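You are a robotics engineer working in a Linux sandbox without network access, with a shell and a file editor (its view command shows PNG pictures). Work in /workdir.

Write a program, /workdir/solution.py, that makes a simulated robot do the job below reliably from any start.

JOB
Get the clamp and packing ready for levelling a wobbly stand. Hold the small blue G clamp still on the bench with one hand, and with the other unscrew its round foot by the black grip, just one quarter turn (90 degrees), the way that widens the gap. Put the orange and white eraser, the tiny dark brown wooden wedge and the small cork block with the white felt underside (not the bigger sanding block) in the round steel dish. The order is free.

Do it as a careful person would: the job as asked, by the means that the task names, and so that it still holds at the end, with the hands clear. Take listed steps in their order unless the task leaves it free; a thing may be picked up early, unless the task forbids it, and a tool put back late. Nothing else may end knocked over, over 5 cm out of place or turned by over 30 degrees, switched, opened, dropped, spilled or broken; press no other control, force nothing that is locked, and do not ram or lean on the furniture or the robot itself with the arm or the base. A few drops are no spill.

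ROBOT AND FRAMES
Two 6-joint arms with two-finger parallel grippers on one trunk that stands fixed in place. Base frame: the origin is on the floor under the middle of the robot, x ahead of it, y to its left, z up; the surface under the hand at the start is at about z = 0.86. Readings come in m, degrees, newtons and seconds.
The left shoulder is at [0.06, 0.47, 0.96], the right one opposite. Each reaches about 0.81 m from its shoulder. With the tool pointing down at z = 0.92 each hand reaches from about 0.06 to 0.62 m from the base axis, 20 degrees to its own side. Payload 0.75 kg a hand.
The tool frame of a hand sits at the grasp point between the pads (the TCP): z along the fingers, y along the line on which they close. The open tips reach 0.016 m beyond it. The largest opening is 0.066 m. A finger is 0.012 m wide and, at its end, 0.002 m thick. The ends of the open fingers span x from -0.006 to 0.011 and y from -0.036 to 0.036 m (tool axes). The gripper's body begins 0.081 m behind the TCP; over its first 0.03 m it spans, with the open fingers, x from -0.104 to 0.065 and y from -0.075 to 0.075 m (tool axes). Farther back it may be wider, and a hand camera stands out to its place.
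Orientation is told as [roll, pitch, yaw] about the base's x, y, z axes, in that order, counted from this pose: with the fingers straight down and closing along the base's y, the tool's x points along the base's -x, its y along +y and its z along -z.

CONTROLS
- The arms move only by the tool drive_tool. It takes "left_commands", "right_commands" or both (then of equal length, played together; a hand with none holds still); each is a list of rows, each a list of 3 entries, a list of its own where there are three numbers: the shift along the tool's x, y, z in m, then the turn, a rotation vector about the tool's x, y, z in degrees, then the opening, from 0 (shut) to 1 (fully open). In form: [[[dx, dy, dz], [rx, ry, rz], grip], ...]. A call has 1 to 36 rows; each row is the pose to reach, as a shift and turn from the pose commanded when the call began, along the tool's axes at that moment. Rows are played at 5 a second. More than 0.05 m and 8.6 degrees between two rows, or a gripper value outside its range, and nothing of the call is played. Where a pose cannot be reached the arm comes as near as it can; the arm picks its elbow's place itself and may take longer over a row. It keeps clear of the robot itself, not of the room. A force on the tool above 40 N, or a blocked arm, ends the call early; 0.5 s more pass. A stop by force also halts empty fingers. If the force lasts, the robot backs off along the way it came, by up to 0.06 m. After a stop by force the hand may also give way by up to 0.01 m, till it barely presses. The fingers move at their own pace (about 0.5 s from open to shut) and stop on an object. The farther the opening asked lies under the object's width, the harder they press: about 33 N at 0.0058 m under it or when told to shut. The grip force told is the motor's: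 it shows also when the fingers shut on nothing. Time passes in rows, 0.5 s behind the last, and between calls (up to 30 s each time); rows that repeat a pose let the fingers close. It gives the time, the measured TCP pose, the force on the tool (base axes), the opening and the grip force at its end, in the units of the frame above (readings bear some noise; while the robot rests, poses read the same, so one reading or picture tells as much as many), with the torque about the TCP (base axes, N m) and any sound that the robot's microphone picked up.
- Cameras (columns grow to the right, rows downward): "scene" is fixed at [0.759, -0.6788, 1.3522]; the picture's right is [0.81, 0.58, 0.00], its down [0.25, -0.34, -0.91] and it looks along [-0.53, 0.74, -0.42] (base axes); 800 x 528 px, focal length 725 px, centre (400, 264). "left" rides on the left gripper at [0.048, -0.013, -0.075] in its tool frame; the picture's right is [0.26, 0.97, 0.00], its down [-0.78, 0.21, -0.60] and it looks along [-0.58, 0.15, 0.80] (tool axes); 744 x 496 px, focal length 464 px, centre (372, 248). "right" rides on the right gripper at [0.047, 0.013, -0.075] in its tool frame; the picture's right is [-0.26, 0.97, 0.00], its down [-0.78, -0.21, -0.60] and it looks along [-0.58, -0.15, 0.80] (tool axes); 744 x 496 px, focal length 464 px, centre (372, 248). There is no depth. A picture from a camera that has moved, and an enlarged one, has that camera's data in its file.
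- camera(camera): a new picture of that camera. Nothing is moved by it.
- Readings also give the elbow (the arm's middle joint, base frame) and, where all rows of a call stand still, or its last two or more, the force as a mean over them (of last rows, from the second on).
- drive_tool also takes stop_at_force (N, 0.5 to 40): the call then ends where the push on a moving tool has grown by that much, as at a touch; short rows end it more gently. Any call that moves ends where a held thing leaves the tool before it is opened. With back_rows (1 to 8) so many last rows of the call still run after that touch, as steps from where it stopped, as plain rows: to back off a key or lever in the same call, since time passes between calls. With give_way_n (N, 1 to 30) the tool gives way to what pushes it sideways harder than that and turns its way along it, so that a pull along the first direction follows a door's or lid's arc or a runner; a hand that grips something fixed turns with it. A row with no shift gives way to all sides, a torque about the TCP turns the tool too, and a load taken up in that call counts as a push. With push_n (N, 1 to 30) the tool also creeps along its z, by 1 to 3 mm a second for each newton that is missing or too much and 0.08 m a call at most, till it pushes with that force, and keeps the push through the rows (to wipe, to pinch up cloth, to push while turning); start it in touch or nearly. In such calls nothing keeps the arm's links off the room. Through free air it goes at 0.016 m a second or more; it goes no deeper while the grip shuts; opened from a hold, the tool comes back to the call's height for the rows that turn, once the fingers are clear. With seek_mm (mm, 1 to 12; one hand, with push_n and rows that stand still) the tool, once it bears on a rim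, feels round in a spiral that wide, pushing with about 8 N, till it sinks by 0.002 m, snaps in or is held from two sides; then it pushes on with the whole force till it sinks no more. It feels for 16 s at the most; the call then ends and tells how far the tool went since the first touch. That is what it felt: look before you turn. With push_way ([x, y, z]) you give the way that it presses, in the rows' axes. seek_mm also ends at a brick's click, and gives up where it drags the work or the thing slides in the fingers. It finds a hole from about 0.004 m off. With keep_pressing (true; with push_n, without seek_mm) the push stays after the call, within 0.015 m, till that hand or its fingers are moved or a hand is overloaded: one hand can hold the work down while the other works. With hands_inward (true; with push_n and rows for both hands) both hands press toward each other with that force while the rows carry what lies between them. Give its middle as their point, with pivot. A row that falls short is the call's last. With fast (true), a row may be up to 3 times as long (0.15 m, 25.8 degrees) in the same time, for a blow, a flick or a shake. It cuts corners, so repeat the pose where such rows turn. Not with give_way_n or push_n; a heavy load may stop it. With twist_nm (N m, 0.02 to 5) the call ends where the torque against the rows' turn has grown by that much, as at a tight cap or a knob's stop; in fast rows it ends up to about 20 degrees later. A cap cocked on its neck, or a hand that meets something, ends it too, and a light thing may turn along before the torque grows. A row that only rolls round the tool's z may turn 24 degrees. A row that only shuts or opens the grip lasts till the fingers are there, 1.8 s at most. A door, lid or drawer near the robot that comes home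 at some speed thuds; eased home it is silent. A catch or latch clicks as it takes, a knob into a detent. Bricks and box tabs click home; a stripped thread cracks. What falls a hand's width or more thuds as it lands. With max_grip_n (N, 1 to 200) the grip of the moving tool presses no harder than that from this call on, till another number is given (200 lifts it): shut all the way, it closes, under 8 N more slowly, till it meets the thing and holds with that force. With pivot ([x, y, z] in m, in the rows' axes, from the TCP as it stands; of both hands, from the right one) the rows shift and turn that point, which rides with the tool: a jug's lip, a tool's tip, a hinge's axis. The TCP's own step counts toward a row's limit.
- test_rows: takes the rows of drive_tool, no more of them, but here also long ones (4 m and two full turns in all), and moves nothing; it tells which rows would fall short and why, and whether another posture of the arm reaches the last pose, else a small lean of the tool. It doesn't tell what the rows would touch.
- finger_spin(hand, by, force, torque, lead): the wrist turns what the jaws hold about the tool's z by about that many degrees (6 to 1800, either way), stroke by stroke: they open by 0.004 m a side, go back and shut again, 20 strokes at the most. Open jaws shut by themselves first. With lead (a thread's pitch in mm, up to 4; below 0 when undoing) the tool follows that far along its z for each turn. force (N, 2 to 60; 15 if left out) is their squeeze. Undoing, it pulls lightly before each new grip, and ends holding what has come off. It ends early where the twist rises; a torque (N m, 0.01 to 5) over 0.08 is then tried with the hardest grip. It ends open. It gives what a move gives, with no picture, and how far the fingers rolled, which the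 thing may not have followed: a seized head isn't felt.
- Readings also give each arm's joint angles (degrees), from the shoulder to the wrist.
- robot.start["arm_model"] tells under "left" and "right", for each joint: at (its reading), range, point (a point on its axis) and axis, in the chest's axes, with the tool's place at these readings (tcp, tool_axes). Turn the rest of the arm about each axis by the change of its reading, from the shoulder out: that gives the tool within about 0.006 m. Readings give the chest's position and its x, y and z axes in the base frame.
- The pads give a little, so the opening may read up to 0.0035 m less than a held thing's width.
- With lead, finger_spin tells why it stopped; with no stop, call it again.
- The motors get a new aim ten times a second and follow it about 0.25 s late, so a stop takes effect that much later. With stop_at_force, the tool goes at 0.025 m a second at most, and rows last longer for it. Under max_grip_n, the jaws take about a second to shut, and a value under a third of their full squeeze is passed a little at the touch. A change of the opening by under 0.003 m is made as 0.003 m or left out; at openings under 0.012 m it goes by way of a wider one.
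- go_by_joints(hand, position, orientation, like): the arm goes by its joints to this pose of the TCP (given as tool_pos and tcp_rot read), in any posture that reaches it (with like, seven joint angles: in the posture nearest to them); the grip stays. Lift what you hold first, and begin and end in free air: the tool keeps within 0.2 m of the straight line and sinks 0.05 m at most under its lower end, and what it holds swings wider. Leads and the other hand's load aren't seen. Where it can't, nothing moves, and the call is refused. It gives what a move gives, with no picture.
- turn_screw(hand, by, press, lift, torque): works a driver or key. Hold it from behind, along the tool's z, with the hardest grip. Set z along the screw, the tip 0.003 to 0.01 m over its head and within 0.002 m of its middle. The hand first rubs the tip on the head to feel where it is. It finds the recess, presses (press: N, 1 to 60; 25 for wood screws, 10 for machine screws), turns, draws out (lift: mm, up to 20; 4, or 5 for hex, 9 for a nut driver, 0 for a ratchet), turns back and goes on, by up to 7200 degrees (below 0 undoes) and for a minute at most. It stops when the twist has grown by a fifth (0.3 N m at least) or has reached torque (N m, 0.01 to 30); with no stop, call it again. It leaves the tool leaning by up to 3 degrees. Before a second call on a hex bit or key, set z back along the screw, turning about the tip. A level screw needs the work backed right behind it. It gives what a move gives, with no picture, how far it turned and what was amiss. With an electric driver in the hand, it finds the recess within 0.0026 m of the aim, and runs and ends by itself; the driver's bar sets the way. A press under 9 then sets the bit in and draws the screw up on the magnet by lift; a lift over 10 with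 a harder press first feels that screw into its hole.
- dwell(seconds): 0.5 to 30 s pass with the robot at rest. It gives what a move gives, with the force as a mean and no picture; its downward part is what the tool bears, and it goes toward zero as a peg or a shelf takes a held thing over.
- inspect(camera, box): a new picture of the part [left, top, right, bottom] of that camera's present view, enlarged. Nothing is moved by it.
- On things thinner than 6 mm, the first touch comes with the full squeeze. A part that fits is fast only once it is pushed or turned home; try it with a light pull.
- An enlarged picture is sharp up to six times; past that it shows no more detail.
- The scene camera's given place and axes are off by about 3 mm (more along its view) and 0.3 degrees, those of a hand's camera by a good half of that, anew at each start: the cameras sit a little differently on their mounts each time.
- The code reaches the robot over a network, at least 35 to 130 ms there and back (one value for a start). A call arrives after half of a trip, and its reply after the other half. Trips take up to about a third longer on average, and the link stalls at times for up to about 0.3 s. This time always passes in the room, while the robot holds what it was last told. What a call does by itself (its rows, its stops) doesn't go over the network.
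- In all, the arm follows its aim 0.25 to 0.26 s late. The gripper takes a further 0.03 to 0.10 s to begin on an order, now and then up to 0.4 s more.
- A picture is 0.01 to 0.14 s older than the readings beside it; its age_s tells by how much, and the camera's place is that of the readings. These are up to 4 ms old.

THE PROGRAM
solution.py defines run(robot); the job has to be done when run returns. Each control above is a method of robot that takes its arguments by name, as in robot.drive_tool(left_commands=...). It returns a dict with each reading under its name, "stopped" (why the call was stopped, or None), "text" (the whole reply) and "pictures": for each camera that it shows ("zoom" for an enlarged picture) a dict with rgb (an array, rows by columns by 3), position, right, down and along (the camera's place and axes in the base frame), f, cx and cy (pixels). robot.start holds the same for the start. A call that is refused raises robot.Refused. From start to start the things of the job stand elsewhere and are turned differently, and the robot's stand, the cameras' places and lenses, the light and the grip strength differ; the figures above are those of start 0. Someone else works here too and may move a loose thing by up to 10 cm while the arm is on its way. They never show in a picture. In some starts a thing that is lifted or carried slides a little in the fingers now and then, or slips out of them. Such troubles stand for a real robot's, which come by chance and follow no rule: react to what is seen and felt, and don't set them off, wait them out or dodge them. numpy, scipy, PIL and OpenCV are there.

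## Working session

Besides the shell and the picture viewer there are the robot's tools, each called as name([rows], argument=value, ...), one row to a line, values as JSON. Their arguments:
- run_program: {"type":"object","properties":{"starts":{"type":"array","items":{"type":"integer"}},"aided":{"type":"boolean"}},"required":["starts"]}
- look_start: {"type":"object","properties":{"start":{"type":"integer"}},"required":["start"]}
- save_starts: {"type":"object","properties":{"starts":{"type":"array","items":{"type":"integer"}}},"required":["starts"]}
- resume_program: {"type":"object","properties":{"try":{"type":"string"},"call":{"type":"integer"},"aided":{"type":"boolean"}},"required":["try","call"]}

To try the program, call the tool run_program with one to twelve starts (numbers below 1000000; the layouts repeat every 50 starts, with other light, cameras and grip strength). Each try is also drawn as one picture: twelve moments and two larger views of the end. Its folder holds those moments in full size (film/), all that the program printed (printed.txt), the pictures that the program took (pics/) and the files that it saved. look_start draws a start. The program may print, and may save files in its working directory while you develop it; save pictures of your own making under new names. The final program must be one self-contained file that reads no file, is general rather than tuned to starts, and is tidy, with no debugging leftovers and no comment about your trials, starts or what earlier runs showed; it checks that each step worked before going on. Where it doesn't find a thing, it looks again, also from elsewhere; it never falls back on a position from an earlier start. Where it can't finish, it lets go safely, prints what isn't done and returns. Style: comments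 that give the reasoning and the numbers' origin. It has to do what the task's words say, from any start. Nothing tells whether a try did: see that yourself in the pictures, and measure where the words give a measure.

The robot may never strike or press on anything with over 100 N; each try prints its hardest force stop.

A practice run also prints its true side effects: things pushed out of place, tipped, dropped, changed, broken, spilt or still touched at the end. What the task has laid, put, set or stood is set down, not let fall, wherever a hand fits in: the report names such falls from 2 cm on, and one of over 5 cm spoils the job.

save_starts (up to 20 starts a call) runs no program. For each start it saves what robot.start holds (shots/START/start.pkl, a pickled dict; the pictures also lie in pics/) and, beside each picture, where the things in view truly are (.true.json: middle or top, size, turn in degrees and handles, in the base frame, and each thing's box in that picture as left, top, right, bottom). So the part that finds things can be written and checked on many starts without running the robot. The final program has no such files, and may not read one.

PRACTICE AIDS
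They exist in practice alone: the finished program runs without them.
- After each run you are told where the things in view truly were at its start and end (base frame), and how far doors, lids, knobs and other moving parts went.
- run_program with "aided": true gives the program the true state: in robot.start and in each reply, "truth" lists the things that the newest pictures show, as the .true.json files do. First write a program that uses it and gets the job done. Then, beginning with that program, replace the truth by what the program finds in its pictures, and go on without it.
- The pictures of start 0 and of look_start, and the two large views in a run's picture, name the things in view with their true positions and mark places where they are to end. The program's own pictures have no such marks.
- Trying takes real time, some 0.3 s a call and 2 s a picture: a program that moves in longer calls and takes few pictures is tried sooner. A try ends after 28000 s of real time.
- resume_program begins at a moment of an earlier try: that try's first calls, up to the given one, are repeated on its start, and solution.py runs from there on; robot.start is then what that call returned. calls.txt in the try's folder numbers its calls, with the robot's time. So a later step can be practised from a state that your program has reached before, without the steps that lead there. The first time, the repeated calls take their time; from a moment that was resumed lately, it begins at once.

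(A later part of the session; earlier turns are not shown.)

run_program(starts=[72,51,102,104,109,111,114,117,120,123,128,133], aided=true)

```text
start 72: the program ran to its end; ended at 302 s after 176 calls; force stops 0; side effects: none; picture: runs/025_start72/film.png
truly, at the start (base frame, m): small G clamp middle [0.465, 0.062, 0.872], turned -90.0 degrees; small G clamp screw middle [0.44, -0.034, 0.872], turned to 0.0 degrees (shut -4320.0, open 2880.0); eraser middle [0.612, 0.259, 0.866], turned 106.0 degrees; steel parts dish middle [0.593, 0.033, 0.881], turned 1.0 degrees; mahogany wedge middle [0.525, 0.198, 0.87], turned 24.0 degrees; felt-faced cork rubbing block middle [0.327, -0.047, 0.876], turned 156.0 degrees; small G clamp pad middle [0.44, 0.061, 0.872], slid to 0.0 (shut -0.036, open 0.024); middle bench drawer middle [0.503, -0.15, 0.731], slid to 0.0 (shut 0.0, open 0.34); maple headstock veneer middle [0.645, -0.17, 0.861], turned -93.0 degrees
truly, at the end (base frame, m): small G clamp middle [0.467, 0.063, 0.872], turned -90.0 degrees; small G clamp screw middle [0.442, -0.033, 0.872], turned to 90.0 degrees (shut -4320.0, open 2880.0); eraser middle [0.593, 0.003, 0.88], turned 180.0 degrees; steel parts dish middle [0.593, 0.033, 0.881], turned 1.0 degrees; mahogany wedge middle [0.633, 0.045, 0.884], turned -79.0 degrees; felt-faced cork rubbing block middle [0.586, 0.053, 0.89], turned 178.0 degrees; slotted rosewood fingerboard middle [0.36, 0.6, 0.863], turned -90.0 degrees; cavity cover template middle [0.595, -0.6, 0.862], turned -90.0 degrees; small G clamp pad middle [0.442, 0.061, 0.872], slid to 0.0008 (shut -0.036, open 0.024); caliper slider middle [0.634, -0.539, 0.867], slid to -0.0 (shut 0.0,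 open 0.11); vernier caliper middle [0.612, -0.592, 0.866], turned -106.0 degrees
truly, parts that move: small G clamp screw turns from -4320 (shut) to 2880 (open) degrees: 0 at the start, 0 to 90 on the way, 90 at the end; small G clamp pad slides from -36 (shut) to 24 (open) mm: 0 at the start, 0 to 0.8 on the way, 0.8 at the end; middle bench drawer slides from 0 (shut) to 340 (open) mm: 0 at the start, 0 to 0 on the way, 0 at the end; left bench drawer slides from 0 (shut) to 340 (open) mm: 0 at the start, 0 to 0 on the way, 0 at the end; caliper slider slides from 0 (shut) to 110 (open) mm: -0 at the start, -0 to -0 on the way, -0 at the end; winder speed dial turns from 0 (shut) to 180 (open) degrees: 0 at the start, 0 to 0 on the way, 0 at the end; counter reset key slides from 0 (shut) to 2 (open) mm: -0 at the start, -0 to -0 on the way, -0 at the end
74 the cork block has moved
calls 176 sim 302 real 522

start 51: the program ran to its end; ended at 282 s after 170 calls; force stops 0; side effects: none; picture: runs/025_start51/film.png
truly, at the start (base frame, m): small G clamp middle [0.465, 0.062, 0.872], turned -90.0 degrees; small G clamp screw middle [0.44, -0.034, 0.872], turned to 0.0 degrees (shut -4320.0, open 2880.0); eraser middle [0.618, 0.173, 0.866], turned -41.0 degrees; steel parts dish middle [0.6, 0.04, 0.881], turned -90.0 degrees; mahogany wedge middle [0.495, 0.32, 0.87], turned -107.0 degrees; felt-faced cork rubbing block middle [0.34, -0.049, 0.876], turned -49.0 degrees; small G clamp pad middle [0.44, 0.061, 0.872], slid to 0.0 (shut -0.036, open 0.024); middle bench drawer middle [0.503, -0.15, 0.731], slid to 0.0 (shut 0.0, open 0.34); maple headstock veneer middle [0.645, -0.17, 0.861], turned -93.0 degrees
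truly, at the end (base frame, m): small G clamp middle [0.466, 0.062, 0.872], turned -91.0 degrees; small G clamp screw middle [0.439, -0.034, 0.872], turned to 89.5 degrees (shut -4320.0, open 2880.0); eraser middle [0.605, 0.003, 0.88], turned -1.0 degrees; steel parts dish middle [0.6, 0.04, 0.881], turned -90.0 degrees; mahogany wedge middle [0.64, 0.051, 0.884], turned 97.0 degrees; felt-faced cork rubbing block middle [0.58, 0.06, 0.89], turned -140.0 degrees; slotted rosewood fingerboard middle [0.36, 0.6, 0.863], turned -90.0 degrees; small G clamp pad middle [0.441, 0.061, 0.872], slid to 0.0007 (shut -0.036, open 0.024); cavity cover template middle [0.594, -0.6, 0.862], turned -90.0 degrees; caliper slider middle [0.634, -0.539, 0.867], slid to -0.0 (shut 0.0, open 0.11); mahogany block middle [0.65, 0.56, 0.872], turned -116.0 degrees; vernier caliper middle [0.612, -0.592, 0.866], turned -106.0 degrees
truly, parts that move: small G clamp screw turns from -4320 (shut) to 2880 (open) degrees: 0 at the start, 0 to 89.5 on the way, 89.5 at the end; small G clamp pad slides from -36 (shut) to 24 (open) mm: 0 at the start, 0 to 0.7 on the way, 0.7 at the end; middle bench drawer slides from 0 (shut) to 340 (open) mm: 0 at the start, 0 to 0 on the way, 0 at the end; left bench drawer slides from 0 (shut) to 340 (open) mm: 0 at the start, 0 to 0 on the way, 0 at the end; winder speed dial turns from 0 (shut) to 180 (open) degrees: 0 at the start, 0 to 0 on the way, 0 at the end; glue pot dial turns from 0 (shut) to 180 (open) degrees: 0 at the start, 0 to 0 on the way, 0 at the end; caliper slider slides from 0 (shut) to 110 (open) mm: -0 at the start, -0 to -0 on the way, -0 at the end
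calls 170 sim 282 real 479

start 102: the program ran to its end; ended at 288 s after 180 calls; force stops 0; side effects: none; picture: runs/025_start102/film.png
truly, at the start (base frame, m): small G clamp middle [0.415, 0.112, 0.872], turned -90.0 degrees; small G clamp screw middle [0.39, 0.016, 0.872], turned to 0.0 degrees (shut -4320.0, open 2880.0); eraser middle [0.69, 0.219, 0.866], turned 33.0 degrees; steel parts dish middle [0.55, 0.1, 0.881], turned 1.0 degrees; mahogany wedge middle [0.464, 0.264, 0.87], turned 167.0 degrees; felt-faced cork rubbing block middle [0.308, -0.104, 0.876], turned -64.0 degrees; small G clamp pad middle [0.39, 0.111, 0.872], slid to 0.0 (shut -0.036, open 0.024); maple headstock veneer middle [0.595, -0.12, 0.861], turned -93.0 degrees; middle bench drawer middle [0.453, -0.1, 0.731], slid to 0.0 (shut 0.0, open 0.34)
truly, at the end (base frame, m): small G clamp middle [0.417, 0.112, 0.872], turned -89.0 degrees; small G clamp screw middle [0.393, 0.016, 0.872], turned to 89.9 degrees (shut -4320.0, open 2880.0); eraser middle [0.573, 0.131, 0.88], turned -39.0 degrees; steel parts dish middle [0.55, 0.1, 0.881], turned 1.0 degrees; mahogany wedge middle [0.521, 0.125, 0.884], turned 145.0 degrees; felt-faced cork rubbing block middle [0.558, 0.083, 0.89], turned -131.0 degrees; slotted rosewood fingerboard middle [0.31, 0.65, 0.863], turned -90.0 degrees; cavity cover template middle [0.544, -0.55, 0.862], turned -90.0 degrees; small G clamp pad middle [0.392, 0.11, 0.872], slid to 0.0007 (shut -0.036, open 0.024); caliper slider middle [0.584, -0.489, 0.867], slid to -0.0 (shut 0.0, open 0.11); vernier caliper middle [0.562, -0.542, 0.866], turned -106.0 degrees; left bench drawer middle [0.453, 0.55, 0.731],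 slid to 0.0 (shut 0.0, open 0.34); mahogany block middle [0.6, 0.61, 0.872], turned -116.0 degrees; body routing template middle [0.37, -0.738, 0.868], turned -90.0 degrees; black pickup bobbin middle [0.67, 0.48, 0.867], turned -74.0 degrees; test box level knob middle [0.651, -0.578, 0.903], turned to 0.0 degrees (shut 0.0, open 270.0)
truly, parts that move: small G clamp screw turns from -4320 (shut) to 2880 (open) degrees: 0 at the start, -0.3 to 89.9 on the way, 89.9 at the end; small G clamp pad slides from -36 (shut) to 24 (open) mm: 0 at the start, 0 to 0.7 on the way, 0.7 at the end; middle bench drawer slides from 0 (shut) to 340 (open) mm: 0 at the start, 0 to 0 on the way, 0 at the end; left bench drawer slides from 0 (shut) to 340 (open) mm: 0 at the start, 0 to 0 on the way, 0 at the end; caliper slider slides from 0 (shut) to 110 (open) mm: -0 at the start, -0 to -0 on the way, -0 at the end; test box level knob turns from 0 (shut) to 270 (open) degrees: 0 at the start, 0 to 0 on the way, 0 at the end; box flap turns from 0 (shut) to 150 (open) degrees: -0 at the start, -0 to -0 on the way, -0 at the end; winder speed dial turns from 0 (shut) to 180 (open) degrees: 0 at the start, 0 to 0 on the way, 0 at the end
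calls 180 sim 288 real 524

start 104: the program ran to its end; ended at 327 s after 210 calls; force stops 6, the hardest at 40 N; side effects: none; picture: runs/025_start104/film.png
truly, at the start (base frame, m): small G clamp middle [0.415, 0.012, 0.872], turned -90.0 degrees; small G clamp screw middle [0.39, -0.084, 0.872], turned to 0.0 degrees (shut -4320.0, open 2880.0); eraser middle [0.587, 0.16, 0.866], turned -47.0 degrees; steel parts dish middle [0.55, -0.01, 0.881], turned -90.0 degrees; mahogany wedge middle [0.444, 0.372, 0.87], turned 39.0 degrees; felt-faced cork rubbing block middle [0.432, -0.233, 0.876], turned -129.0 degrees; small G clamp pad middle [0.39, 0.011, 0.872], slid to 0.0 (shut -0.036, open 0.024); maple headstock veneer middle [0.595, -0.22, 0.861], turned -93.0 degrees
truly, at the end (base frame, m): small G clamp middle [0.407, 0.006, 0.872], turned -91.0 degrees; small G clamp screw middle [0.38, -0.09, 0.872], turned to 91.0 degrees (shut -4320.0, open 2880.0); eraser middle [0.548, -0.045, 0.88], turned -6.0 degrees; steel parts dish middle [0.55, -0.01, 0.881], turned -90.0 degrees; mahogany wedge middle [0.59, 0.003, 0.884], turned -65.0 degrees; felt-faced cork rubbing block middle [0.545, 0.009, 0.89], turned -95.0 degrees; slotted rosewood fingerboard middle [0.31, 0.55, 0.863], turned -90.0 degrees; mahogany block middle [0.6, 0.51, 0.872], turned -116.0 degrees; maple headstock veneer middle [0.595, -0.22, 0.861], turned -93.0 degrees; cavity cover template middle [0.545, -0.65, 0.862], turned -90.0 degrees; vernier caliper middle [0.562, -0.642, 0.866], turned -106.0 degrees; black pickup bobbin middle [0.67, 0.38, 0.867], turned -74.0 degrees; maple block middle [0.595, 0.65, 0.872], turned -73.0 degrees
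truly, parts that move: small G clamp screw turns from -4320 (shut) to 2880 (open) degrees: 0 at the start, -0.1 to 91 on the way, 91 at the end; small G clamp pad slides from -36 (shut) to 24 (open) mm: 0 at the start, 0 to 0.8 on the way, 0.8 at the end; left bench drawer slides from 0 (shut) to 340 (open) mm: 0 at the start, 0 to 0 on the way, 0 at the end; drill table clamp turns from 0 (shut) to 95 (open) degrees: 95 at the start, 95 to 95 on the way, 95 at the end; winder speed dial turns from 0 (shut) to 180 (open) degrees: 0 at the start, 0 to 0 on the way, 0 at the end; glue pot dial turns from 0 (shut) to 180 (open) degrees: 0 at the start, 0 to 0 on the way, 0 at the end; caliper slider slides from 0 (shut) to 110 (open) mm: -0 at the start, -0 to -0 on the way, -0 at the end
115 the clamp is out of sight
calls 210 sim 327 real 534

start 109: the program ran to its end; ended at 265 s after 168 calls; force stops 0; side effects: none; picture: runs/025_start109/film.png
truly, at the start (base frame, m): small G clamp middle [0.415, -0.038, 0.872], turned -90.0 degrees; small G clamp screw middle [0.39, -0.134, 0.872], turned to 0.0 degrees (shut -4320.0, open 2880.0); eraser middle [0.562, 0.125, 0.866], turned -93.0 degrees; steel parts dish middle [0.55, -0.06, 0.881], turned -90.0 degrees; mahogany wedge middle [0.462, 0.243, 0.87], turned -102.0 degrees; felt-faced cork rubbing block middle [0.277, -0.219, 0.876], turned -180.0 degrees; small G clamp pad middle [0.39, -0.039, 0.872], slid to 0.0 (shut -0.036, open 0.024); maple headstock veneer middle [0.595, -0.27, 0.861], turned -93.0 degrees
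truly, at the end (base frame, m): small G clamp middle [0.416, -0.04, 0.872], turned -91.0 degrees; small G clamp screw middle [0.39, -0.136, 0.872], turned to 91.3 degrees (shut -4320.0, open 2880.0); eraser middle [0.589, -0.061, 0.88], turned -93.0 degrees; steel parts dish middle [0.55, -0.06, 0.881], turned -90.0 degrees; mahogany wedge middle [0.533, -0.099, 0.884], turned -28.0 degrees; felt-faced cork rubbing block middle [0.54, -0.041, 0.89], turned -102.0 degrees; slotted rosewood fingerboard middle [0.31, 0.5, 0.863], turned -90.0 degrees; mahogany block middle [0.6, 0.46, 0.872], turned -116.0 degrees; maple headstock veneer middle [0.595, -0.27, 0.861], turned -93.0 degrees; maple block middle [0.595, 0.6, 0.872], turned -73.0 degrees; small G clamp pad middle [0.391, -0.041, 0.872], slid to 0.0008 (shut -0.036, open 0.024); caliper slider middle [0.584, -0.639, 0.867], slid to -0.0 (shut 0.0, open 0.11); black pickup bobbin middle [0.67, 0.33, 0.867], turned -74.0 degrees; cavity cover template middle [0.544, -0.7, 0.862], turned -90.0 degrees
truly, parts that move: small G clamp screw turns from -4320 (shut) to 2880 (open) degrees: 0 at the start, 0 to 91.3 on the way, 91.3 at the end; small G clamp pad slides from -36 (shut) to 24 (open) mm: 0 at the start, 0 to 0.8 on the way, 0.8 at the end; left bench drawer slides from 0 (shut) to 340 (open) mm: 0 at the start, 0 to 0 on the way, 0 at the end; middle bench drawer slides from 0 (shut) to 340 (open) mm: 0 at the start, 0 to 0 on the way, 0 at the end; caliper slider slides from 0 (shut) to 110 (open) mm: -0 at the start, -0 to -0 on the way, -0 at the end
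calls 168 sim 265 real 462

start 111: the program ran to its end; ended at 280 s after 187 calls; force stops 0; side effects: none; picture: runs/025_start111/film.png
truly, at the start (base frame, m): small G clamp middle [0.365, -0.038, 0.872], turned -90.0 degrees; small G clamp screw middle [0.34, -0.134, 0.872], turned to 0.0 degrees (shut -4320.0, open 2880.0); eraser middle [0.522, 0.119, 0.866], turned -89.0 degrees; steel parts dish middle [0.5, -0.06, 0.881], turned -90.0 degrees; mahogany wedge middle [0.379, 0.235, 0.87], turned -152.0 degrees; felt-faced cork rubbing block middle [0.298, -0.301, 0.876], turned 112.0 degrees; small G clamp pad middle [0.34, -0.039, 0.872], slid to 0.0 (shut -0.036, open 0.024); maple headstock veneer middle [0.545, -0.27, 0.861], turned -93.0 degrees; glue brush middle [0.65, -0.229, 0.867], turned -77.0 degrees; sponge middle [0.64, -0.04, 0.876]; black humbucker pickup middle [0.67, -0.43, 0.869], turned -69.0 degrees; sanding block middle [0.65, 0.2, 0.875], turned -63.0 degrees
truly, at the end (base frame, m): small G clamp middle [0.368, -0.038, 0.872], turned -90.0 degrees; small G clamp screw middle [0.344, -0.135, 0.872], turned to 89.9 degrees (shut -4320.0, open 2880.0); eraser middle [0.539, -0.06, 0.88], turned -92.0 degrees; steel parts dish middle [0.5, -0.06, 0.881], turned -90.0 degrees; mahogany wedge middle [0.487, -0.096, 0.884], turned -17.0 degrees; felt-faced cork rubbing block middle [0.491, -0.042, 0.89], turned 84.0 degrees; slotted rosewood fingerboard middle [0.26, 0.5, 0.863], turned -90.0 degrees; maple headstock veneer middle [0.545, -0.27, 0.861], turned -93.0 degrees; caliper slider middle [0.534, -0.639, 0.867], slid to -0.0 (shut 0.0, open 0.11); cavity cover template middle [0.495, -0.7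, 0.862], turned -90.0 degrees; small G clamp pad middle [0.343, -0.04, 0.872], slid to 0.0007 (shut -0.036, open 0.024); vernier caliper middle [0.512, -0.692, 0.866], turned -106.0 degrees; black humbucker pickup middle [0.67, -0.43, 0.869], turned -69.0 degrees
truly, parts that move: small G clamp screw turns from -4320 (shut) to 2880 (open) degrees: 0 at the start, -0.3 to 89.9 on the way, 89.9 at the end; small G clamp pad slides from -36 (shut) to 24 (open) mm: 0 at the start, 0 to 0.7 on the way, 0.7 at the end; caliper slider slides from 0 (shut) to 110 (open) mm: -0 at the start, -0 to -0 on the way, -0 at the end; middle bench drawer slides from 0 (shut) to 340 (open) mm: 0 at the start, 0 to 0 on the way, 0 at the end
calls 187 sim 280 real 485

start 114: the program ran to its end; ended at 277 s after 175 calls; force stops 0; side effects: none; picture: runs/025_start114/film.png
truly, at the start (base frame, m): small G clamp middle [0.415, 0.062, 0.872], turned -90.0 degrees; small G clamp screw middle [0.39, -0.034, 0.872], turned to 0.0 degrees (shut -4320.0, open 2880.0); eraser middle [0.579, 0.19, 0.866], turned -123.0 degrees; steel parts dish middle [0.55, 0.04, 0.881], turned -90.0 degrees; mahogany wedge middle [0.45, 0.255, 0.87], turned -1.0 degrees; felt-faced cork rubbing block middle [0.376, -0.159, 0.876], turned -15.0 degrees; small G clamp pad middle [0.39, 0.061, 0.872], slid to 0.0 (shut -0.036, open 0.024); maple headstock veneer middle [0.595, -0.17, 0.861], turned -93.0 degrees; middle bench drawer middle [0.453, -0.15, 0.731], slid to 0.0 (shut 0.0, open 0.34)
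truly, at the end (base frame, m): small G clamp middle [0.414, 0.061, 0.872], turned -91.0 degrees; small G clamp screw middle [0.387, -0.034, 0.872], turned to 89.0 degrees (shut -4320.0, open 2880.0); eraser middle [0.535, 0.004, 0.88], turned 160.0 degrees; steel parts dish middle [0.55, 0.04, 0.881], turned -90.0 degrees; mahogany wedge middle [0.586, 0.043, 0.884], turned -79.0 degrees; felt-faced cork rubbing block middle [0.544, 0.057, 0.89], turned 68.0 degrees; cavity cover template middle [0.545, -0.6, 0.862], turned -90.0 degrees; caliper slider middle [0.584, -0.539, 0.867], slid to -0.0 (shut 0.0, open 0.11); vernier caliper middle [0.562, -0.592, 0.866], turned -106.0 degrees; small G clamp pad middle [0.389, 0.06, 0.872], slid to 0.0007 (shut -0.036, open 0.024); maple headstock veneer middle [0.595, -0.17, 0.861], turned -93.0 degrees; test box toggle switch middle [0.603, -0.68, 0.908], turned to 32.0 degrees (shut 32.0, open -32.0)
truly, parts that move: small G clamp screw turns from -4320 (shut) to 2880 (open) degrees: 0 at the start, 0 to 89 on the way, 89 at the end; small G clamp pad slides from -36 (shut) to 24 (open) mm: 0 at the start, 0 to 0.7 on the way, 0.7 at the end; middle bench drawer slides from 0 (shut) to 340 (open) mm: 0 at the start, 0 to 0 on the way, 0 at the end; left bench drawer slides from 0 (shut) to 340 (open) mm: 0 at the start, 0 to 0 on the way, 0 at the end; caliper slider slides from 0 (shut) to 110 (open) mm: -0 at the start, -0 to -0 on the way, -0 at the end; winder speed dial turns from 0 (shut) to 180 (open) degrees: 0 at the start, 0 to 0 on the way, 0 at the end; counter reset key slides from 0 (shut) to 2 (open) mm: -0 at the start, -0 to -0 on the way, -0 at the end; glue pot dial turns from 0 (shut) to 180 (open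) degrees: 0 at the start, 0 to 0 on the way, 0 at the end
calls 175 sim 277 real 476

start 117: the program ran to its end; ended at 272 s after 178 calls; force stops 1, the hardest at 40 N; side effects: none; picture: runs/025_start117/film.png
truly, at the start (base frame, m): small G clamp middle [0.415, 0.012, 0.872], turned -90.0 degrees; small G clamp screw middle [0.39, -0.084, 0.872], turned to 0.0 degrees (shut -4320.0, open 2880.0); eraser middle [0.555, 0.149, 0.866], turned -174.0 degrees; steel parts dish middle [0.555, -0.038, 0.881], turned -177.0 degrees; mahogany wedge middle [0.319, 0.279, 0.87], turned -73.0 degrees; felt-faced cork rubbing block middle [0.499, -0.224, 0.876], turned 33.0 degrees; small G clamp pad middle [0.39, 0.011, 0.872], slid to 0.0 (shut -0.036, open 0.024); maple headstock veneer middle [0.595, -0.22, 0.861], turned -93.0 degrees
truly, at the end (base frame, m): small G clamp middle [0.415, 0.01, 0.872], turned -91.0 degrees; small G clamp screw middle [0.388, -0.086, 0.872], turned to 89.3 degrees (shut -4320.0, open 2880.0); eraser middle [0.534, 0.0, 0.88], turned 158.0 degrees; steel parts dish middle [0.554, 0.033, 0.881], turned -172.0 degrees; mahogany wedge middle [0.591, 0.033, 0.884], turned -82.0 degrees; felt-faced cork rubbing block middle [0.54, 0.052, 0.89], turned 63.0 degrees; slotted rosewood fingerboard middle [0.31, 0.55, 0.863], turned -90.0 degrees; maple headstock veneer middle [0.595, -0.22, 0.861], turned -93.0 degrees; cavity cover template middle [0.545, -0.65, 0.862], turned -90.0 degrees; vernier caliper middle [0.562, -0.642, 0.866], turned -106.0 degrees
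truly, parts that move: small G clamp screw turns from -4320 (shut) to 2880 (open) degrees: 0 at the start, -0.2 to 89.3 on the way, 89.3 at the end; small G clamp pad slides from -36 (shut) to 24 (open) mm: 0 at the start, 0 to 0.7 on the way, 0.7 at the end; left bench drawer slides from 0 (shut) to 340 (open) mm: 0 at the start, 0 to 0 on the way, 0 at the end; winder speed dial turns from 0 (shut) to 180 (open) degrees: 0 at the start, 0 to 0 on the way, 0 at the end; counter reset key slides from 0 (shut) to 2 (open) mm: -0 at the start, -0 to -0 on the way, -0 at the end; glue pot dial turns from 0 (shut) to 180 (open) degrees: 0 at the start, 0 to 0 on the way, 0 at the end; caliper slider slides from 0 (shut) to 110 (open) mm: -0 at the start, -0 to -0 on the way, -0 at the end
18 the dish is out of sight
calls 178 sim 272 real 503

start 120: the program ran to its end; ended at 295 s after 185 calls; force stops 0; side effects: none; picture: runs/025_start120/film.png
truly, at the start (base frame, m): small G clamp middle [0.415, 0.062, 0.872], turned -90.0 degrees; small G clamp screw middle [0.39, -0.034, 0.872], turned to 0.0 degrees (shut -4320.0, open 2880.0); eraser middle [0.63, 0.186, 0.866], turned 88.0 degrees; steel parts dish middle [0.55, 0.04, 0.881], turned -90.0 degrees; mahogany wedge middle [0.319, 0.299, 0.87], turned 29.0 degrees; felt-faced cork rubbing block middle [0.354, -0.057, 0.876], turned -90.0 degrees; small G clamp pad middle [0.39, 0.061, 0.872], slid to 0.0 (shut -0.036, open 0.024); maple headstock veneer middle [0.595, -0.17, 0.861], turned -93.0 degrees
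truly, at the end (base frame, m): small G clamp middle [0.416, 0.062, 0.872], turned -90.0 degrees; small G clamp screw middle [0.391, -0.035, 0.872], turned to 92.9 degrees (shut -4320.0, open 2880.0); eraser middle [0.534, 0.003, 0.88], turned 156.0 degrees; steel parts dish middle [0.55, 0.04, 0.881], turned -90.0 degrees; mahogany wedge middle [0.576, 0.024, 0.884], turned 137.0 degrees; felt-faced cork rubbing block middle [0.532, 0.059, 0.89], turned -115.0 degrees; slotted rosewood fingerboard middle [0.31, 0.6, 0.863], turned -90.0 degrees; caliper slider middle [0.584, -0.539, 0.867], slid to -0.0 (shut 0.0, open 0.11); cavity cover template middle [0.544, -0.6, 0.862], turned -90.0 degrees; vernier caliper middle [0.562, -0.592, 0.866], turned -106.0 degrees; mahogany block middle [0.6, 0.56, 0.872], turned -116.0 degrees; small G clamp pad middle [0.391, 0.06, 0.872], slid to 0.0008 (shut -0.036, open 0.024); maple headstock veneer middle [0.595, -0.17, 0.861], turned -93.0 degrees; black pickup bobbin middle [0.67, 0.43, 0.867], turned -74.0 degrees
truly, parts that move: small G clamp screw turns from -4320 (shut) to 2880 (open) degrees: 0 at the start, 0 to 92.9 on the way, 92.9 at the end; small G clamp pad slides from -36 (shut) to 24 (open) mm: 0 at the start, 0 to 0.8 on the way, 0.8 at the end; left bench drawer slides from 0 (shut) to 340 (open) mm: 0 at the start, 0 to 0 on the way, 0 at the end; winder speed dial turns from 0 (shut) to 180 (open) degrees: 0 at the start, 0 to 0 on the way, 0 at the end; counter reset key slides from 0 (shut) to 2 (open) mm: -0 at the start, -0 to -0 on the way, -0 at the end; caliper slider slides from 0 (shut) to 110 (open) mm: -0 at the start, -0 to -0 on the way, -0 at the end; glue pot dial turns from 0 (shut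) to 180 (open) degrees: 0 at the start, 0 to 0 on the way, 0 at the end
49 the wedge has moved
calls 185 sim 295 real 513

start 123: the program ran to its end; ended at 293 s after 185 calls; force stops 0; side effects: none; picture: runs/025_start123/film.png
truly, at the start (base frame, m): small G clamp middle [0.395, 0.064, 0.872], turned -53.0 degrees; small G clamp screw middle [0.432, -0.027, 0.872], turned to 0.0 degrees (shut -4320.0, open 2880.0); eraser middle [0.585, 0.285, 0.866], turned -14.0 degrees; steel parts dish middle [0.55, 0.04, 0.881], turned -90.0 degrees; mahogany wedge middle [0.436, 0.201, 0.87], turned -158.0 degrees; felt-faced cork rubbing block middle [0.353, -0.245, 0.876], turned 15.0 degrees; small G clamp pad middle [0.375, 0.049, 0.872], slid to 0.0 (shut -0.036, open 0.024); maple headstock veneer middle [0.595, -0.17, 0.861], turned -93.0 degrees
truly, at the end (base frame, m): small G clamp middle [0.395, 0.063, 0.872], turned -53.0 degrees; small G clamp screw middle [0.433, -0.029, 0.872], turned to 88.8 degrees (shut -4320.0, open 2880.0); eraser middle [0.548, 0.005, 0.88], turned -2.0 degrees; steel parts dish middle [0.55, 0.04, 0.881], turned -90.0 degrees; mahogany wedge middle [0.589, 0.042, 0.884], turned 117.0 degrees; felt-faced cork rubbing block middle [0.535, 0.046, 0.89], turned 5.0 degrees; slotted rosewood fingerboard middle [0.31, 0.6, 0.863], turned -90.0 degrees; caliper slider middle [0.584, -0.539, 0.867], slid to -0.0 (shut 0.0, open 0.11); cavity cover template middle [0.545, -0.6, 0.862], turned -90.0 degrees; mahogany block middle [0.6, 0.56, 0.872], turned -116.0 degrees; vernier caliper middle [0.562, -0.592, 0.866], turned -106.0 degrees; small G clamp pad middle [0.376, 0.047, 0.872], slid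 to 0.0007 (shut -0.036, open 0.024); maple headstock veneer middle [0.595, -0.17, 0.861], turned -93.0 degrees
truly, parts that move: small G clamp screw turns from -4320 (shut) to 2880 (open) degrees: 0 at the start, 0 to 88.8 on the way, 88.8 at the end; small G clamp pad slides from -36 (shut) to 24 (open) mm: 0 at the start, 0 to 0.7 on the way, 0.7 at the end; left bench drawer slides from 0 (shut) to 340 (open) mm: 0 at the start, 0 to 0 on the way, 0 at the end; middle bench drawer slides from 0 (shut) to 340 (open) mm: 0 at the start, 0 to 0 on the way, 0 at the end; winder speed dial turns from 0 (shut) to 180 (open) degrees: 0 at the start, 0 to 0 on the way, 0 at the end; counter reset key slides from 0 (shut) to 2 (open) mm: -0 at the start, -0 to -0 on the way, -0 at the end; glue pot dial turns from 0 (shut) to 180 (open) degrees: 0 at the start, 0 to 0 on the way, 0 at the end; caliper slider slides from 0 (shut) to 110 (open) mm: -0 at the start, -0 to -0 on the way, -0 at the end
calls 185 sim 293 real 505

start 128: the program ran to its end; ended at 298 s after 183 calls; force stops 0; side effects: none; picture: runs/025_start128/film.png
truly, at the start (base frame, m): small G clamp middle [0.465, 0.012, 0.872], turned -90.0 degrees; small G clamp screw middle [0.44, -0.084, 0.872], turned to 0.0 degrees (shut -4320.0, open 2880.0); eraser middle [0.653, 0.264, 0.866], turned -96.0 degrees; steel parts dish middle [0.6, -0.01, 0.881], turned -90.0 degrees; mahogany wedge middle [0.547, 0.27, 0.87], turned 23.0 degrees; felt-faced cork rubbing block middle [0.539, -0.142, 0.876], turned -129.0 degrees; small G clamp pad middle [0.44, 0.011, 0.872], slid to 0.0 (shut -0.036, open 0.024)
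truly, at the end (base frame, m): small G clamp middle [0.467, 0.012, 0.872], turned -91.0 degrees; small G clamp screw middle [0.44, -0.084, 0.872], turned to 91.1 degrees (shut -4320.0, open 2880.0); eraser middle [0.589, -0.046, 0.88], turned -15.0 degrees; steel parts dish middle [0.6, -0.01, 0.881], turned -90.0 degrees; mahogany wedge middle [0.636, -0.001, 0.884], turned -61.0 degrees; felt-faced cork rubbing block middle [0.589, 0.007, 0.89], turned -99.0 degrees; slotted rosewood fingerboard middle [0.36, 0.55, 0.863], turned -90.0 degrees; mahogany block middle [0.65, 0.51, 0.872], turned -116.0 degrees
truly, parts that move: small G clamp screw turns from -4320 (shut) to 2880 (open) degrees: 0 at the start, -0.1 to 91.1 on the way, 91.1 at the end; small G clamp pad slides from -36 (shut) to 24 (open) mm: 0 at the start, 0 to 0.8 on the way, 0.8 at the end; left bench drawer slides from 0 (shut) to 340 (open) mm: 0 at the start, 0 to 0 on the way, 0 at the end; middle bench drawer slides from 0 (shut) to 340 (open) mm: 0 at the start, 0 to 0 on the way, 0 at the end; winder speed dial turns from 0 (shut) to 180 (open) degrees: 0 at the start, 0 to 0 on the way, 0 at the end; glue pot dial turns from 0 (shut) to 180 (open) degrees: 0 at the start, 0 to 0 on the way, 0 at the end
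calls 183 sim 298 real 501

start 133: the program ran to its end; ended at 271 s after 177 calls; force stops 2, the hardest at 40 N; side effects: none; picture: runs/025_start133/film.png
truly, at the start (base frame, m): small G clamp middle [0.365, -0.038, 0.872], turned -90.0 degrees; small G clamp screw middle [0.34, -0.134, 0.872], turned to 0.0 degrees (shut -4320.0, open 2880.0); eraser middle [0.538, 0.187, 0.866], turned 162.0 degrees; steel parts dish middle [0.495, 0.014, 0.881], turned 89.0 degrees; mahogany wedge middle [0.426, 0.254, 0.87], turned 148.0 degrees; felt-faced cork rubbing block middle [0.4, -0.158, 0.876], turned 84.0 degrees; small G clamp pad middle [0.34, -0.039, 0.872], slid to 0.0 (shut -0.036, open 0.024); maple headstock veneer middle [0.545, -0.27, 0.861], turned -93.0 degrees; slotted rosewood fingerboard middle [0.26, 0.5, 0.863], turned -90.0 degrees; sanding block middle [0.65, 0.2, 0.875], turned -63.0 degrees
truly, at the end (base frame, m): small G clamp middle [0.368, -0.037, 0.872], turned -90.0 degrees; small G clamp screw middle [0.342, -0.133, 0.872], turned to 89.7 degrees (shut -4320.0, open 2880.0); eraser middle [0.489, -0.024, 0.88], turned 173.0 degrees; steel parts dish middle [0.495, 0.014, 0.881], turned 89.0 degrees; mahogany wedge middle [0.53, 0.011, 0.884], turned 114.0 degrees; felt-faced cork rubbing block middle [0.48, 0.033, 0.89], turned 49.0 degrees; slotted rosewood fingerboard middle [0.26, 0.5, 0.863], turned -90.0 degrees; mahogany block middle [0.55, 0.46, 0.872], turned -116.0 degrees; maple headstock veneer middle [0.545, -0.27, 0.861], turned -93.0 degrees; black pickup bobbin middle [0.62, 0.33, 0.867], turned -74.0 degrees; small G clamp pad middle [0.343, -0.039, 0.872], slid to 0.0007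 (shut -0.036, open 0.024); cavity cover template middle [0.494, -0.7, 0.862], turned -90.0 degrees; vernier caliper middle [0.512, -0.692, 0.866], turned -106.0 degrees; black humbucker pickup middle [0.67, -0.43, 0.869], turned -69.0 degrees; cream pickup bobbin middle [0.67, 0.325, 0.867], turned -111.0 degrees; glue brush middle [0.65, -0.23, 0.867], turned -77.0 degrees
truly, parts that move: small G clamp screw turns from -4320 (shut) to 2880 (open) degrees: 0 at the start, 0 to 89.7 on the way, 89.7 at the end; small G clamp pad slides from -36 (shut) to 24 (open) mm: 0 at the start, 0 to 0.7 on the way, 0.7 at the end; winder speed dial turns from 0 (shut) to 180 (open) degrees: 0 at the start, 0 to 0 on the way, 0 at the end; counter reset key slides from 0 (shut) to 2 (open) mm: -0 at the start, -0 to -0 on the way, -0 at the end; winder platter turns from 0 (shut) to 360 (open) degrees: 0 at the start, 0 to 0 on the way, 0 at the end; caliper slider slides from 0 (shut) to 110 (open) mm: -0 at the start, -0 to -0 on the way, -0 at the end
calls 177 sim 271 real 488
```

```bash
cd /workdir; wc -l src/*.py; cat dev/build.py; cat dev/hook.py; cat src/00_head.py src/10_kin.py src/20_shapes.py
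```

```text
   10 src/00_head.py
   90 src/10_kin.py
  106 src/20_shapes.py
  194 src/30_vision.py
  147 src/35_search.py
  224 src/40_arm.py
  272 src/50_plan.py
  475 src/60_job.py
 1518 total
import glob,sys,json,os
def colours():
    C=json.load(open('/workdir/dev/colours.json'))
    s='''# Each material is a few clusters, measured on pictures of it in many lights. A row: weight;
# mean and spread of the three numbers; slopes of yellowness and brightness against warmth.
COLOURS = {
'''
    for k,rows in C.items():
        head=f'    "{k}": ['
        s+=head+(',\n'+' '*len(head)).join('('+', '.join('%g'%v for v in r)+')' for r in rows)+'],\n'
    return s+'}\nANY_COLOUR = 3.0                         # likelihood of all other materials together'
def text(files):
    return ''.join(open(f).read() for f in files).replace('#COLOURS',colours())
if __name__=='__main__':
    fs=sorted(glob.glob('/workdir/src/*.py'))
    open('/workdir/dev/lib.py','w').write(text(fs))
    if len(sys.argv)>1:
        open('/workdir/solution.py','w').write(text(fs+[a for a in sys.argv[1:] if a!='final']))

# ---- development hooks
import pickle,time,traceback,os
LOG=[];TRUTH={}
class Spy:
    def __init__(s,robot): s.r=robot;s.start=robot.start;s.Refused=robot.Refused;s.n=0;s.t=0
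    def __getattr__(s,name):
        def call(**k):
            s.n+=1
            try: r=getattr(s.r,name)(**k)
            except s.Refused as e: LOG.append(('refused',s.n,name,str(e)));raise
            s.t=r.get('time',s.t)
            for t in r.get('truth') or []: TRUTH[t['name']]=t
            if name=='camera':
                p=dict(r['pictures'][k['camera']]);p['rgb']=cv2.imencode('.jpg',p['rgb'][...,::-1],[1,97,cv2.IMWRITE_JPEG_SAMPLING_FACTOR,cv2.IMWRITE_JPEG_SAMPLING_FACTOR_444])[1]
                LOG.append(('pic',s.n,k['camera'],p,r.get('truth'),[f.name for f in traceback.extract_stack()[-6:-1]]))
            else: LOG.append(('call',s.n,name,k,{a:b for a,b in r.items() if a not in('pictures','truth','text')}|dict(text=' | '.join(l for l in r['text'].splitlines() if not l.startswith(('left','right','chest','time','truth'))))))
            return r
        return call
def _wrap(owner,name,what):
    f=getattr(owner,name) if owner else globals()[name]
    def g(*a,**k):
        r=f(*a,**k);LOG.append((name,SPY.n,what(r,*a,**k)));return r
    setattr(owner,name,g) if owner else globals().__setitem__(name,g)
_sight=sight
def _sg(r,view,parts,guess,*a,**k):
    return dict(mat=parts[0].material,guess=guess,s=tuple(r),camera=view.camera,pivot=view.pivot,by=traceback.extract_stack()[-3].name)
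_wrap(None,'sight',_sg)
_wrap(Arm,'follow',lambda r,a,tools,free=True:dict(arm=a.name,target=np.asarray(tools)[-1],tool=a.tool,reading=a.reading,error=a.error,offsets=a.offsets,learned=a.learned.copy(),way=a.way,n=len(tools),by=[f.name for f in traceback.extract_stack()[-5:-2]]))
_wrap(None,'plan_pick',lambda r,a,t,l,o:dict(thing=t.name,pose=t.pose,g=tuple(r),real=bool(o)))
_wrap(None,'plan_hold',lambda r,a,t,o:dict(thing=t.name,pose=t.pose,g=tuple(r),real=True))
_wrap(None,'grip_angle',lambda r,v,c,e:dict(angle=r,expected=e,truth=TRUTH.get('small G clamp screw',{}).get('now'),clamp=c,camera=v.camera))
Job.note=lambda s,*a,**k:LOG.append(('note',SPY.n,a,k))
_print=print
def print(*a):
    LOG.append(('print',SPY.n,' '.join(map(str,a))));_print(SPY.n,*a)
_run=run
def run(robot):
    global SPY
    SPY=Spy(robot);st=dict(robot.start);LOG.clear();TRUTH.clear();LOG.append(('start',0,st));t0=time.time()
    for t in st.get('truth') or []: TRUTH[t['name']]=t
    try: _run(SPY)
    except Exception: print('CRASH',traceback.format_exc()[-900:])
    finally: pickle.dump(LOG,open('log.pkl','wb'));_print('calls',SPY.n,'sim %.0f real %.0f'%(SPY.t,time.time()-t0))
import collections
import contextlib
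import itertools

import cv2
import numpy as np
from numpy.linalg import inv, norm
from scipy import ndimage
from scipy.spatial.transform import Rotation

# ------------------------------------------------------------------ kinematics
DOWN = np.diag([-1.0, 1.0, -1.0])        # tool axes at roll = pitch = yaw = 0
UP = np.array([0.0, 0.0, 1.0])
# Tool axes in the last link's frame, whose x runs along the fingers.
TOOL_IN_LINK = np.array([[0.0, 0, 1], [0, 1, 0], [-1, 0, 0]])


def pose(position=(0, 0, 0), axes=np.eye(3)):
    """4 x 4 pose(s) from position(s) and axes given as columns."""
    shape = np.broadcast_shapes(np.shape(position)[:-1], np.shape(axes)[:-2])
    out = np.zeros(shape + (4, 4))
    out[..., :3, :3], out[..., :3, 3], out[..., 3, 3] = axes, position, 1.0
    return out


def turn(axis, degrees):
    """Pose(s) that only turn, about the named axis."""
    vector = np.multiply.outer(np.asarray(degrees, float), np.eye(3)["xyz".index(axis)])
    return pose(axes=Rotation.from_rotvec(vector, degrees=True).as_matrix())


def apply(where, points):
    return points @ np.swapaxes(where[..., :3, :3], -1, -2) + where[..., None, :3, 3]


def shifted(where, shift):
    return pose(where[..., :3, 3] + shift, where[..., :3, :3])


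def rotvec(axes):
    return Rotation.from_matrix(axes).as_rotvec(degrees=True)


def apart(a, b):
    """Distance (m) and angle (degrees) between two poses."""
    return norm(a[:3, 3] - b[:3, 3]), norm(rotvec(a[:3, :3] @ b[:3, :3].T))


def line(a, b, step=0.02, degrees=5.0):
    """Poses on the straight way from a (left out) to b."""
    distance, angle = apart(a, b)
    n = int(max(1, np.ceil(distance / step), np.ceil(angle / degrees)))
    s = np.arange(1, n + 1)[:, None] / n
    swing = Rotation.from_rotvec(s * rotvec(b[:3, :3] @ a[:3, :3].T), degrees=True)
    return pose(a[:3, 3] + s * (b[:3, 3] - a[:3, 3]), swing.as_matrix() @ a[:3, :3])


class Chain:
    """One arm's closed-form kinematics, elbow up. Joints, in degrees: azimuth, rise of the
    upper arm, bend of the elbow, roll of the forearm, bend of the wrist, roll of the hand."""

    # Inside the ranges of arm_model, and clear of the stretched elbow and the straight
    # wrist, where a small step of the tool needs a large one of the joints.
    LOW = np.array([-100, 12, 14, -110, 14, -165])
    HIGH = np.array([100, 125, 150, 110, 120, 165])

    def __init__(self, model, chest):
        shoulder, elbow, wrist = np.array(model["point"])[[1, 3, 5]]
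        self.shoulder = shoulder + chest
        self.upper, self.fore = norm(elbow - shoulder), norm(wrist - elbow)
        self.hand = norm(model["tcp"] - wrist)

    def forward(self, joints):
        q = np.radians(joints)
        upper = Rotation.from_euler("ZY", np.stack([q[..., 0], -q[..., 1]], -1))
        fore = Rotation.from_euler("ZY", np.stack([q[..., 0], q[..., 2] - q[..., 1]], -1))
        axes = (fore * Rotation.from_euler("XYX", q[..., 3:])).as_matrix() @ TOOL_IN_LINK
        wrist = self.shoulder + upper.apply([self.upper, 0, 0]) + fore.apply([self.fore, 0, 0])
        return pose(wrist + self.hand * axes[..., 2], axes)

    def inverse(self, tool):
        """Joints for the pose(s); out of reach, the elbow comes out straight."""
        wrist = tool[..., :3, 3] - self.hand * tool[..., :3, 2] - self.shoulder
        span, a, b = norm(wrist, axis=-1), self.upper, self.fore
        azimuth = np.arctan2(wrist[..., 1], wrist[..., 0])
        bend = np.arccos(np.clip((span ** 2 - a * a - b * b) / (2 * a * b), -1, 1))
        rise = np.arcsin(wrist[..., 2] / span) + np.arctan2(b * np.sin(bend), a + b * np.cos(bend))
        fore = Rotation.from_euler("ZY", np.stack([azimuth, bend - rise], -1)).as_matrix()
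        m = np.swapaxes(fore, -1, -2) @ tool[..., :3, :3] @ TOOL_IN_LINK.T
        return np.degrees(np.stack([azimuth, rise, bend,
                                    np.arctan2(m[..., 1, 0], -m[..., 2, 0]),
                                    np.arccos(np.clip(m[..., 0, 0], -1, 1)),
                                    np.arctan2(m[..., 0, 1], m[..., 0, 2])], -1))

    def slack(self, tool):
        """Degrees that the tightest joint has left at the pose(s); below 0: out of reach."""
        q = self.inverse(tool)
        return np.minimum(q - self.LOW, self.HIGH - q).min(-1)


# ---------------------------------------------------------------------- shapes
# Sizes were measured on the things and are written in mm. A thing is a set of convex parts;
# its frame has the origin under its middle, x along its length and z up.
BENCH = 0.86                             # height of the bench top
WORK_AREA = np.array([[0.18, -0.52], [0.82, 0.55]])     # the part of it that the arms reach


def on_bench(points, margin=0.0):
    flat = np.asarray(points)[..., :2]
    return ((flat > WORK_AREA[0] - margin) & (flat < WORK_AREA[1] + margin)).all(-1)


class Part:
    """A convex piece: its corners, drawn in by the radius of its rounded edges."""

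    def __init__(self, material, corners, rounding=0.0):
        self.material = material
        self.corners, self.rounding = np.asarray(corners, float) / 1000, rounding / 1000
        self.low = self.corners.min(0) - self.rounding
        self.high = self.corners.max(0) + self.rounding

    def distance(self, points):
        """From the points to the box round the part; below 0 inside it."""
        out = np.maximum(self.low - points, points - self.high)
        return norm(np.maximum(out, 0), axis=-1) + np.minimum(out.max(-1), 0)


def box(material, x, y, z, rounding=0.0):
    sides = [(low + rounding, high - rounding) for low, high in (x, y, z)]
    return Part(material, list(itertools.product(*sides)), rounding)


def ring(radius, z, n=40):
    a = np.arange(n) * 2 * np.pi / n
    return np.stack([radius * np.cos(a), radius * np.sin(a), np.full(n, z)], 1)


class Shape:
    """The first part is the one that is searched for by its colour. `rests` are the turns that
    put the shape on its other sides, as it may lie after a fall."""

    def __init__(self, name, parts, rests=(), heavy_end=0.0):
        self.heavy_end = np.array([heavy_end / 1000, 0, 0])      # from the middle to its weight
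        self.name, self.parts, self.material = name, parts, parts[0].material
        self.corners = np.concatenate([
            p.corners + p.rounding * np.sign(p.corners - p.corners.mean(0)) for p in parts])
        main = np.concatenate([p.corners for p in parts if p.material == self.material])
        self.middle, self.radius = main.mean(0), np.ptp(main, axis=0)[:2].mean() / 2
        self.rests = [np.eye(4)]
        for rest in rests:
            turned = apply(rest, self.corners)
            low, high = turned.min(0), turned.max(0)
            self.rests.append(shifted(rest, -np.r_[(low + high)[:2] / 2, low[2]]))


# The screw's axis runs along the clamp's x; the grip is an octagonal prism on it.
GRIP_MIDDLE = np.array([0.117, -0.025, 0.012])
GRIP_RADIUS, GRIP_WIDTH = 0.0107, 0.020  # to the edges; across the flats


def grip_part(degrees=0.0):
    a = np.radians(degrees + 22.5 + 45 * np.arange(8))
    corners = [[x, GRIP_RADIUS * np.cos(b), GRIP_RADIUS * np.sin(b)]
               for x in (-0.023, 0.0225) for b in a]
    return Part("black", 1000 * (GRIP_MIDDLE + corners))


CLAMP = Shape("clamp", [box("blue", (-54, 54), (20.4, 36), (0, 24), 2.5),       # back
                        box("blue", (30, 54), (-36, 20.4), (0, 24), 2.5),       # nut
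                        box("blue", (-54, -38.4), (-36, 20.4), (0, 24), 2.5),   # fixed jaw
                        grip_part()])
ERASER = Shape("eraser", [box("orange", (-29.5, 8.6), (-11.3, 11.3), (0, 12), 0.5),     # sleeve
                          box("white", (8.6, 31), (-11, 11), (0, 12), 1.9),
                          box("white", (-31, -27), (-11, 11), (0, 12), 1.9)],
               [turn("x", 90)])
WEDGE = Shape("wedge", [Part("mahogany", [[x, y, z] for y in (-10, 10) for x, z in
                                          ((-22, 0), (21.5, 0), (21.5, 4.6), (-22, 20))])],
              [turn("x", 90), turn("x", -90), turn("y", 160.5), turn("y", -90)], -6)
BLOCK = Shape("cork block", [box("cork", (-30, 30), (-22.5, 22.5), (4, 32), 2.7),
                             box("white", (-30, 30), (-22.5, 22.5), (0, 4), 0.7)],
              [turn("x", 180), turn("x", 90), turn("y", 90)])
# The dish's outside mirrors the bench, so only its grey opening is looked for.
DISH_RIM, DISH_HEIGHT = 0.075, 0.042
FLOOR, FLOOR_RADIUS, MOUTH_RADIUS = BENCH + 0.014, 0.062, 0.070      # its inside
DISH = Shape("dish", [Part("steel", ring(1000 * DISH_RIM, 1000 * DISH_HEIGHT))])

# A finger in the tool frame: z, its extent in x, and in y outward from the pad.
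FINGER = np.array([(16, -2, 8.5, 0, 2), (-35, -18, 17.5, 5, 31), (-55, -24, 21, 7, 33)])
CARRIAGE = np.array([(-44, -20, 30, 3, 40), (-64, -20, 30, 3, 40)])


def finger_parts(gap):
    """The two claw-shaped fingers and their carriages in the tool frame, at this opening (m)."""
    return [Part("black", [[x, side * (500 * gap + y), z] for z, x0, x1, y0, y1 in sections
                           for x in (x0, x1) for y in (y0, y1)])
            for sections in (FINGER, CARRIAGE) for side in (-1, 1)]


# Behind the fingers: the rail, the camera's bracket across it, the camera, the wrist.
HAND_BODY = [box("black", (-30, 25), (-75, 75), (-111, -72)),
             box("black", (-104, 65), (-30, 30), (-135, -81)),
             box("black", (36, 60), (-25, 25), (-81, -68)),
             box("black", (-40, 40), (-40, 40), (-220, -111))]
HAND = Shape("hand", HAND_BODY)
```

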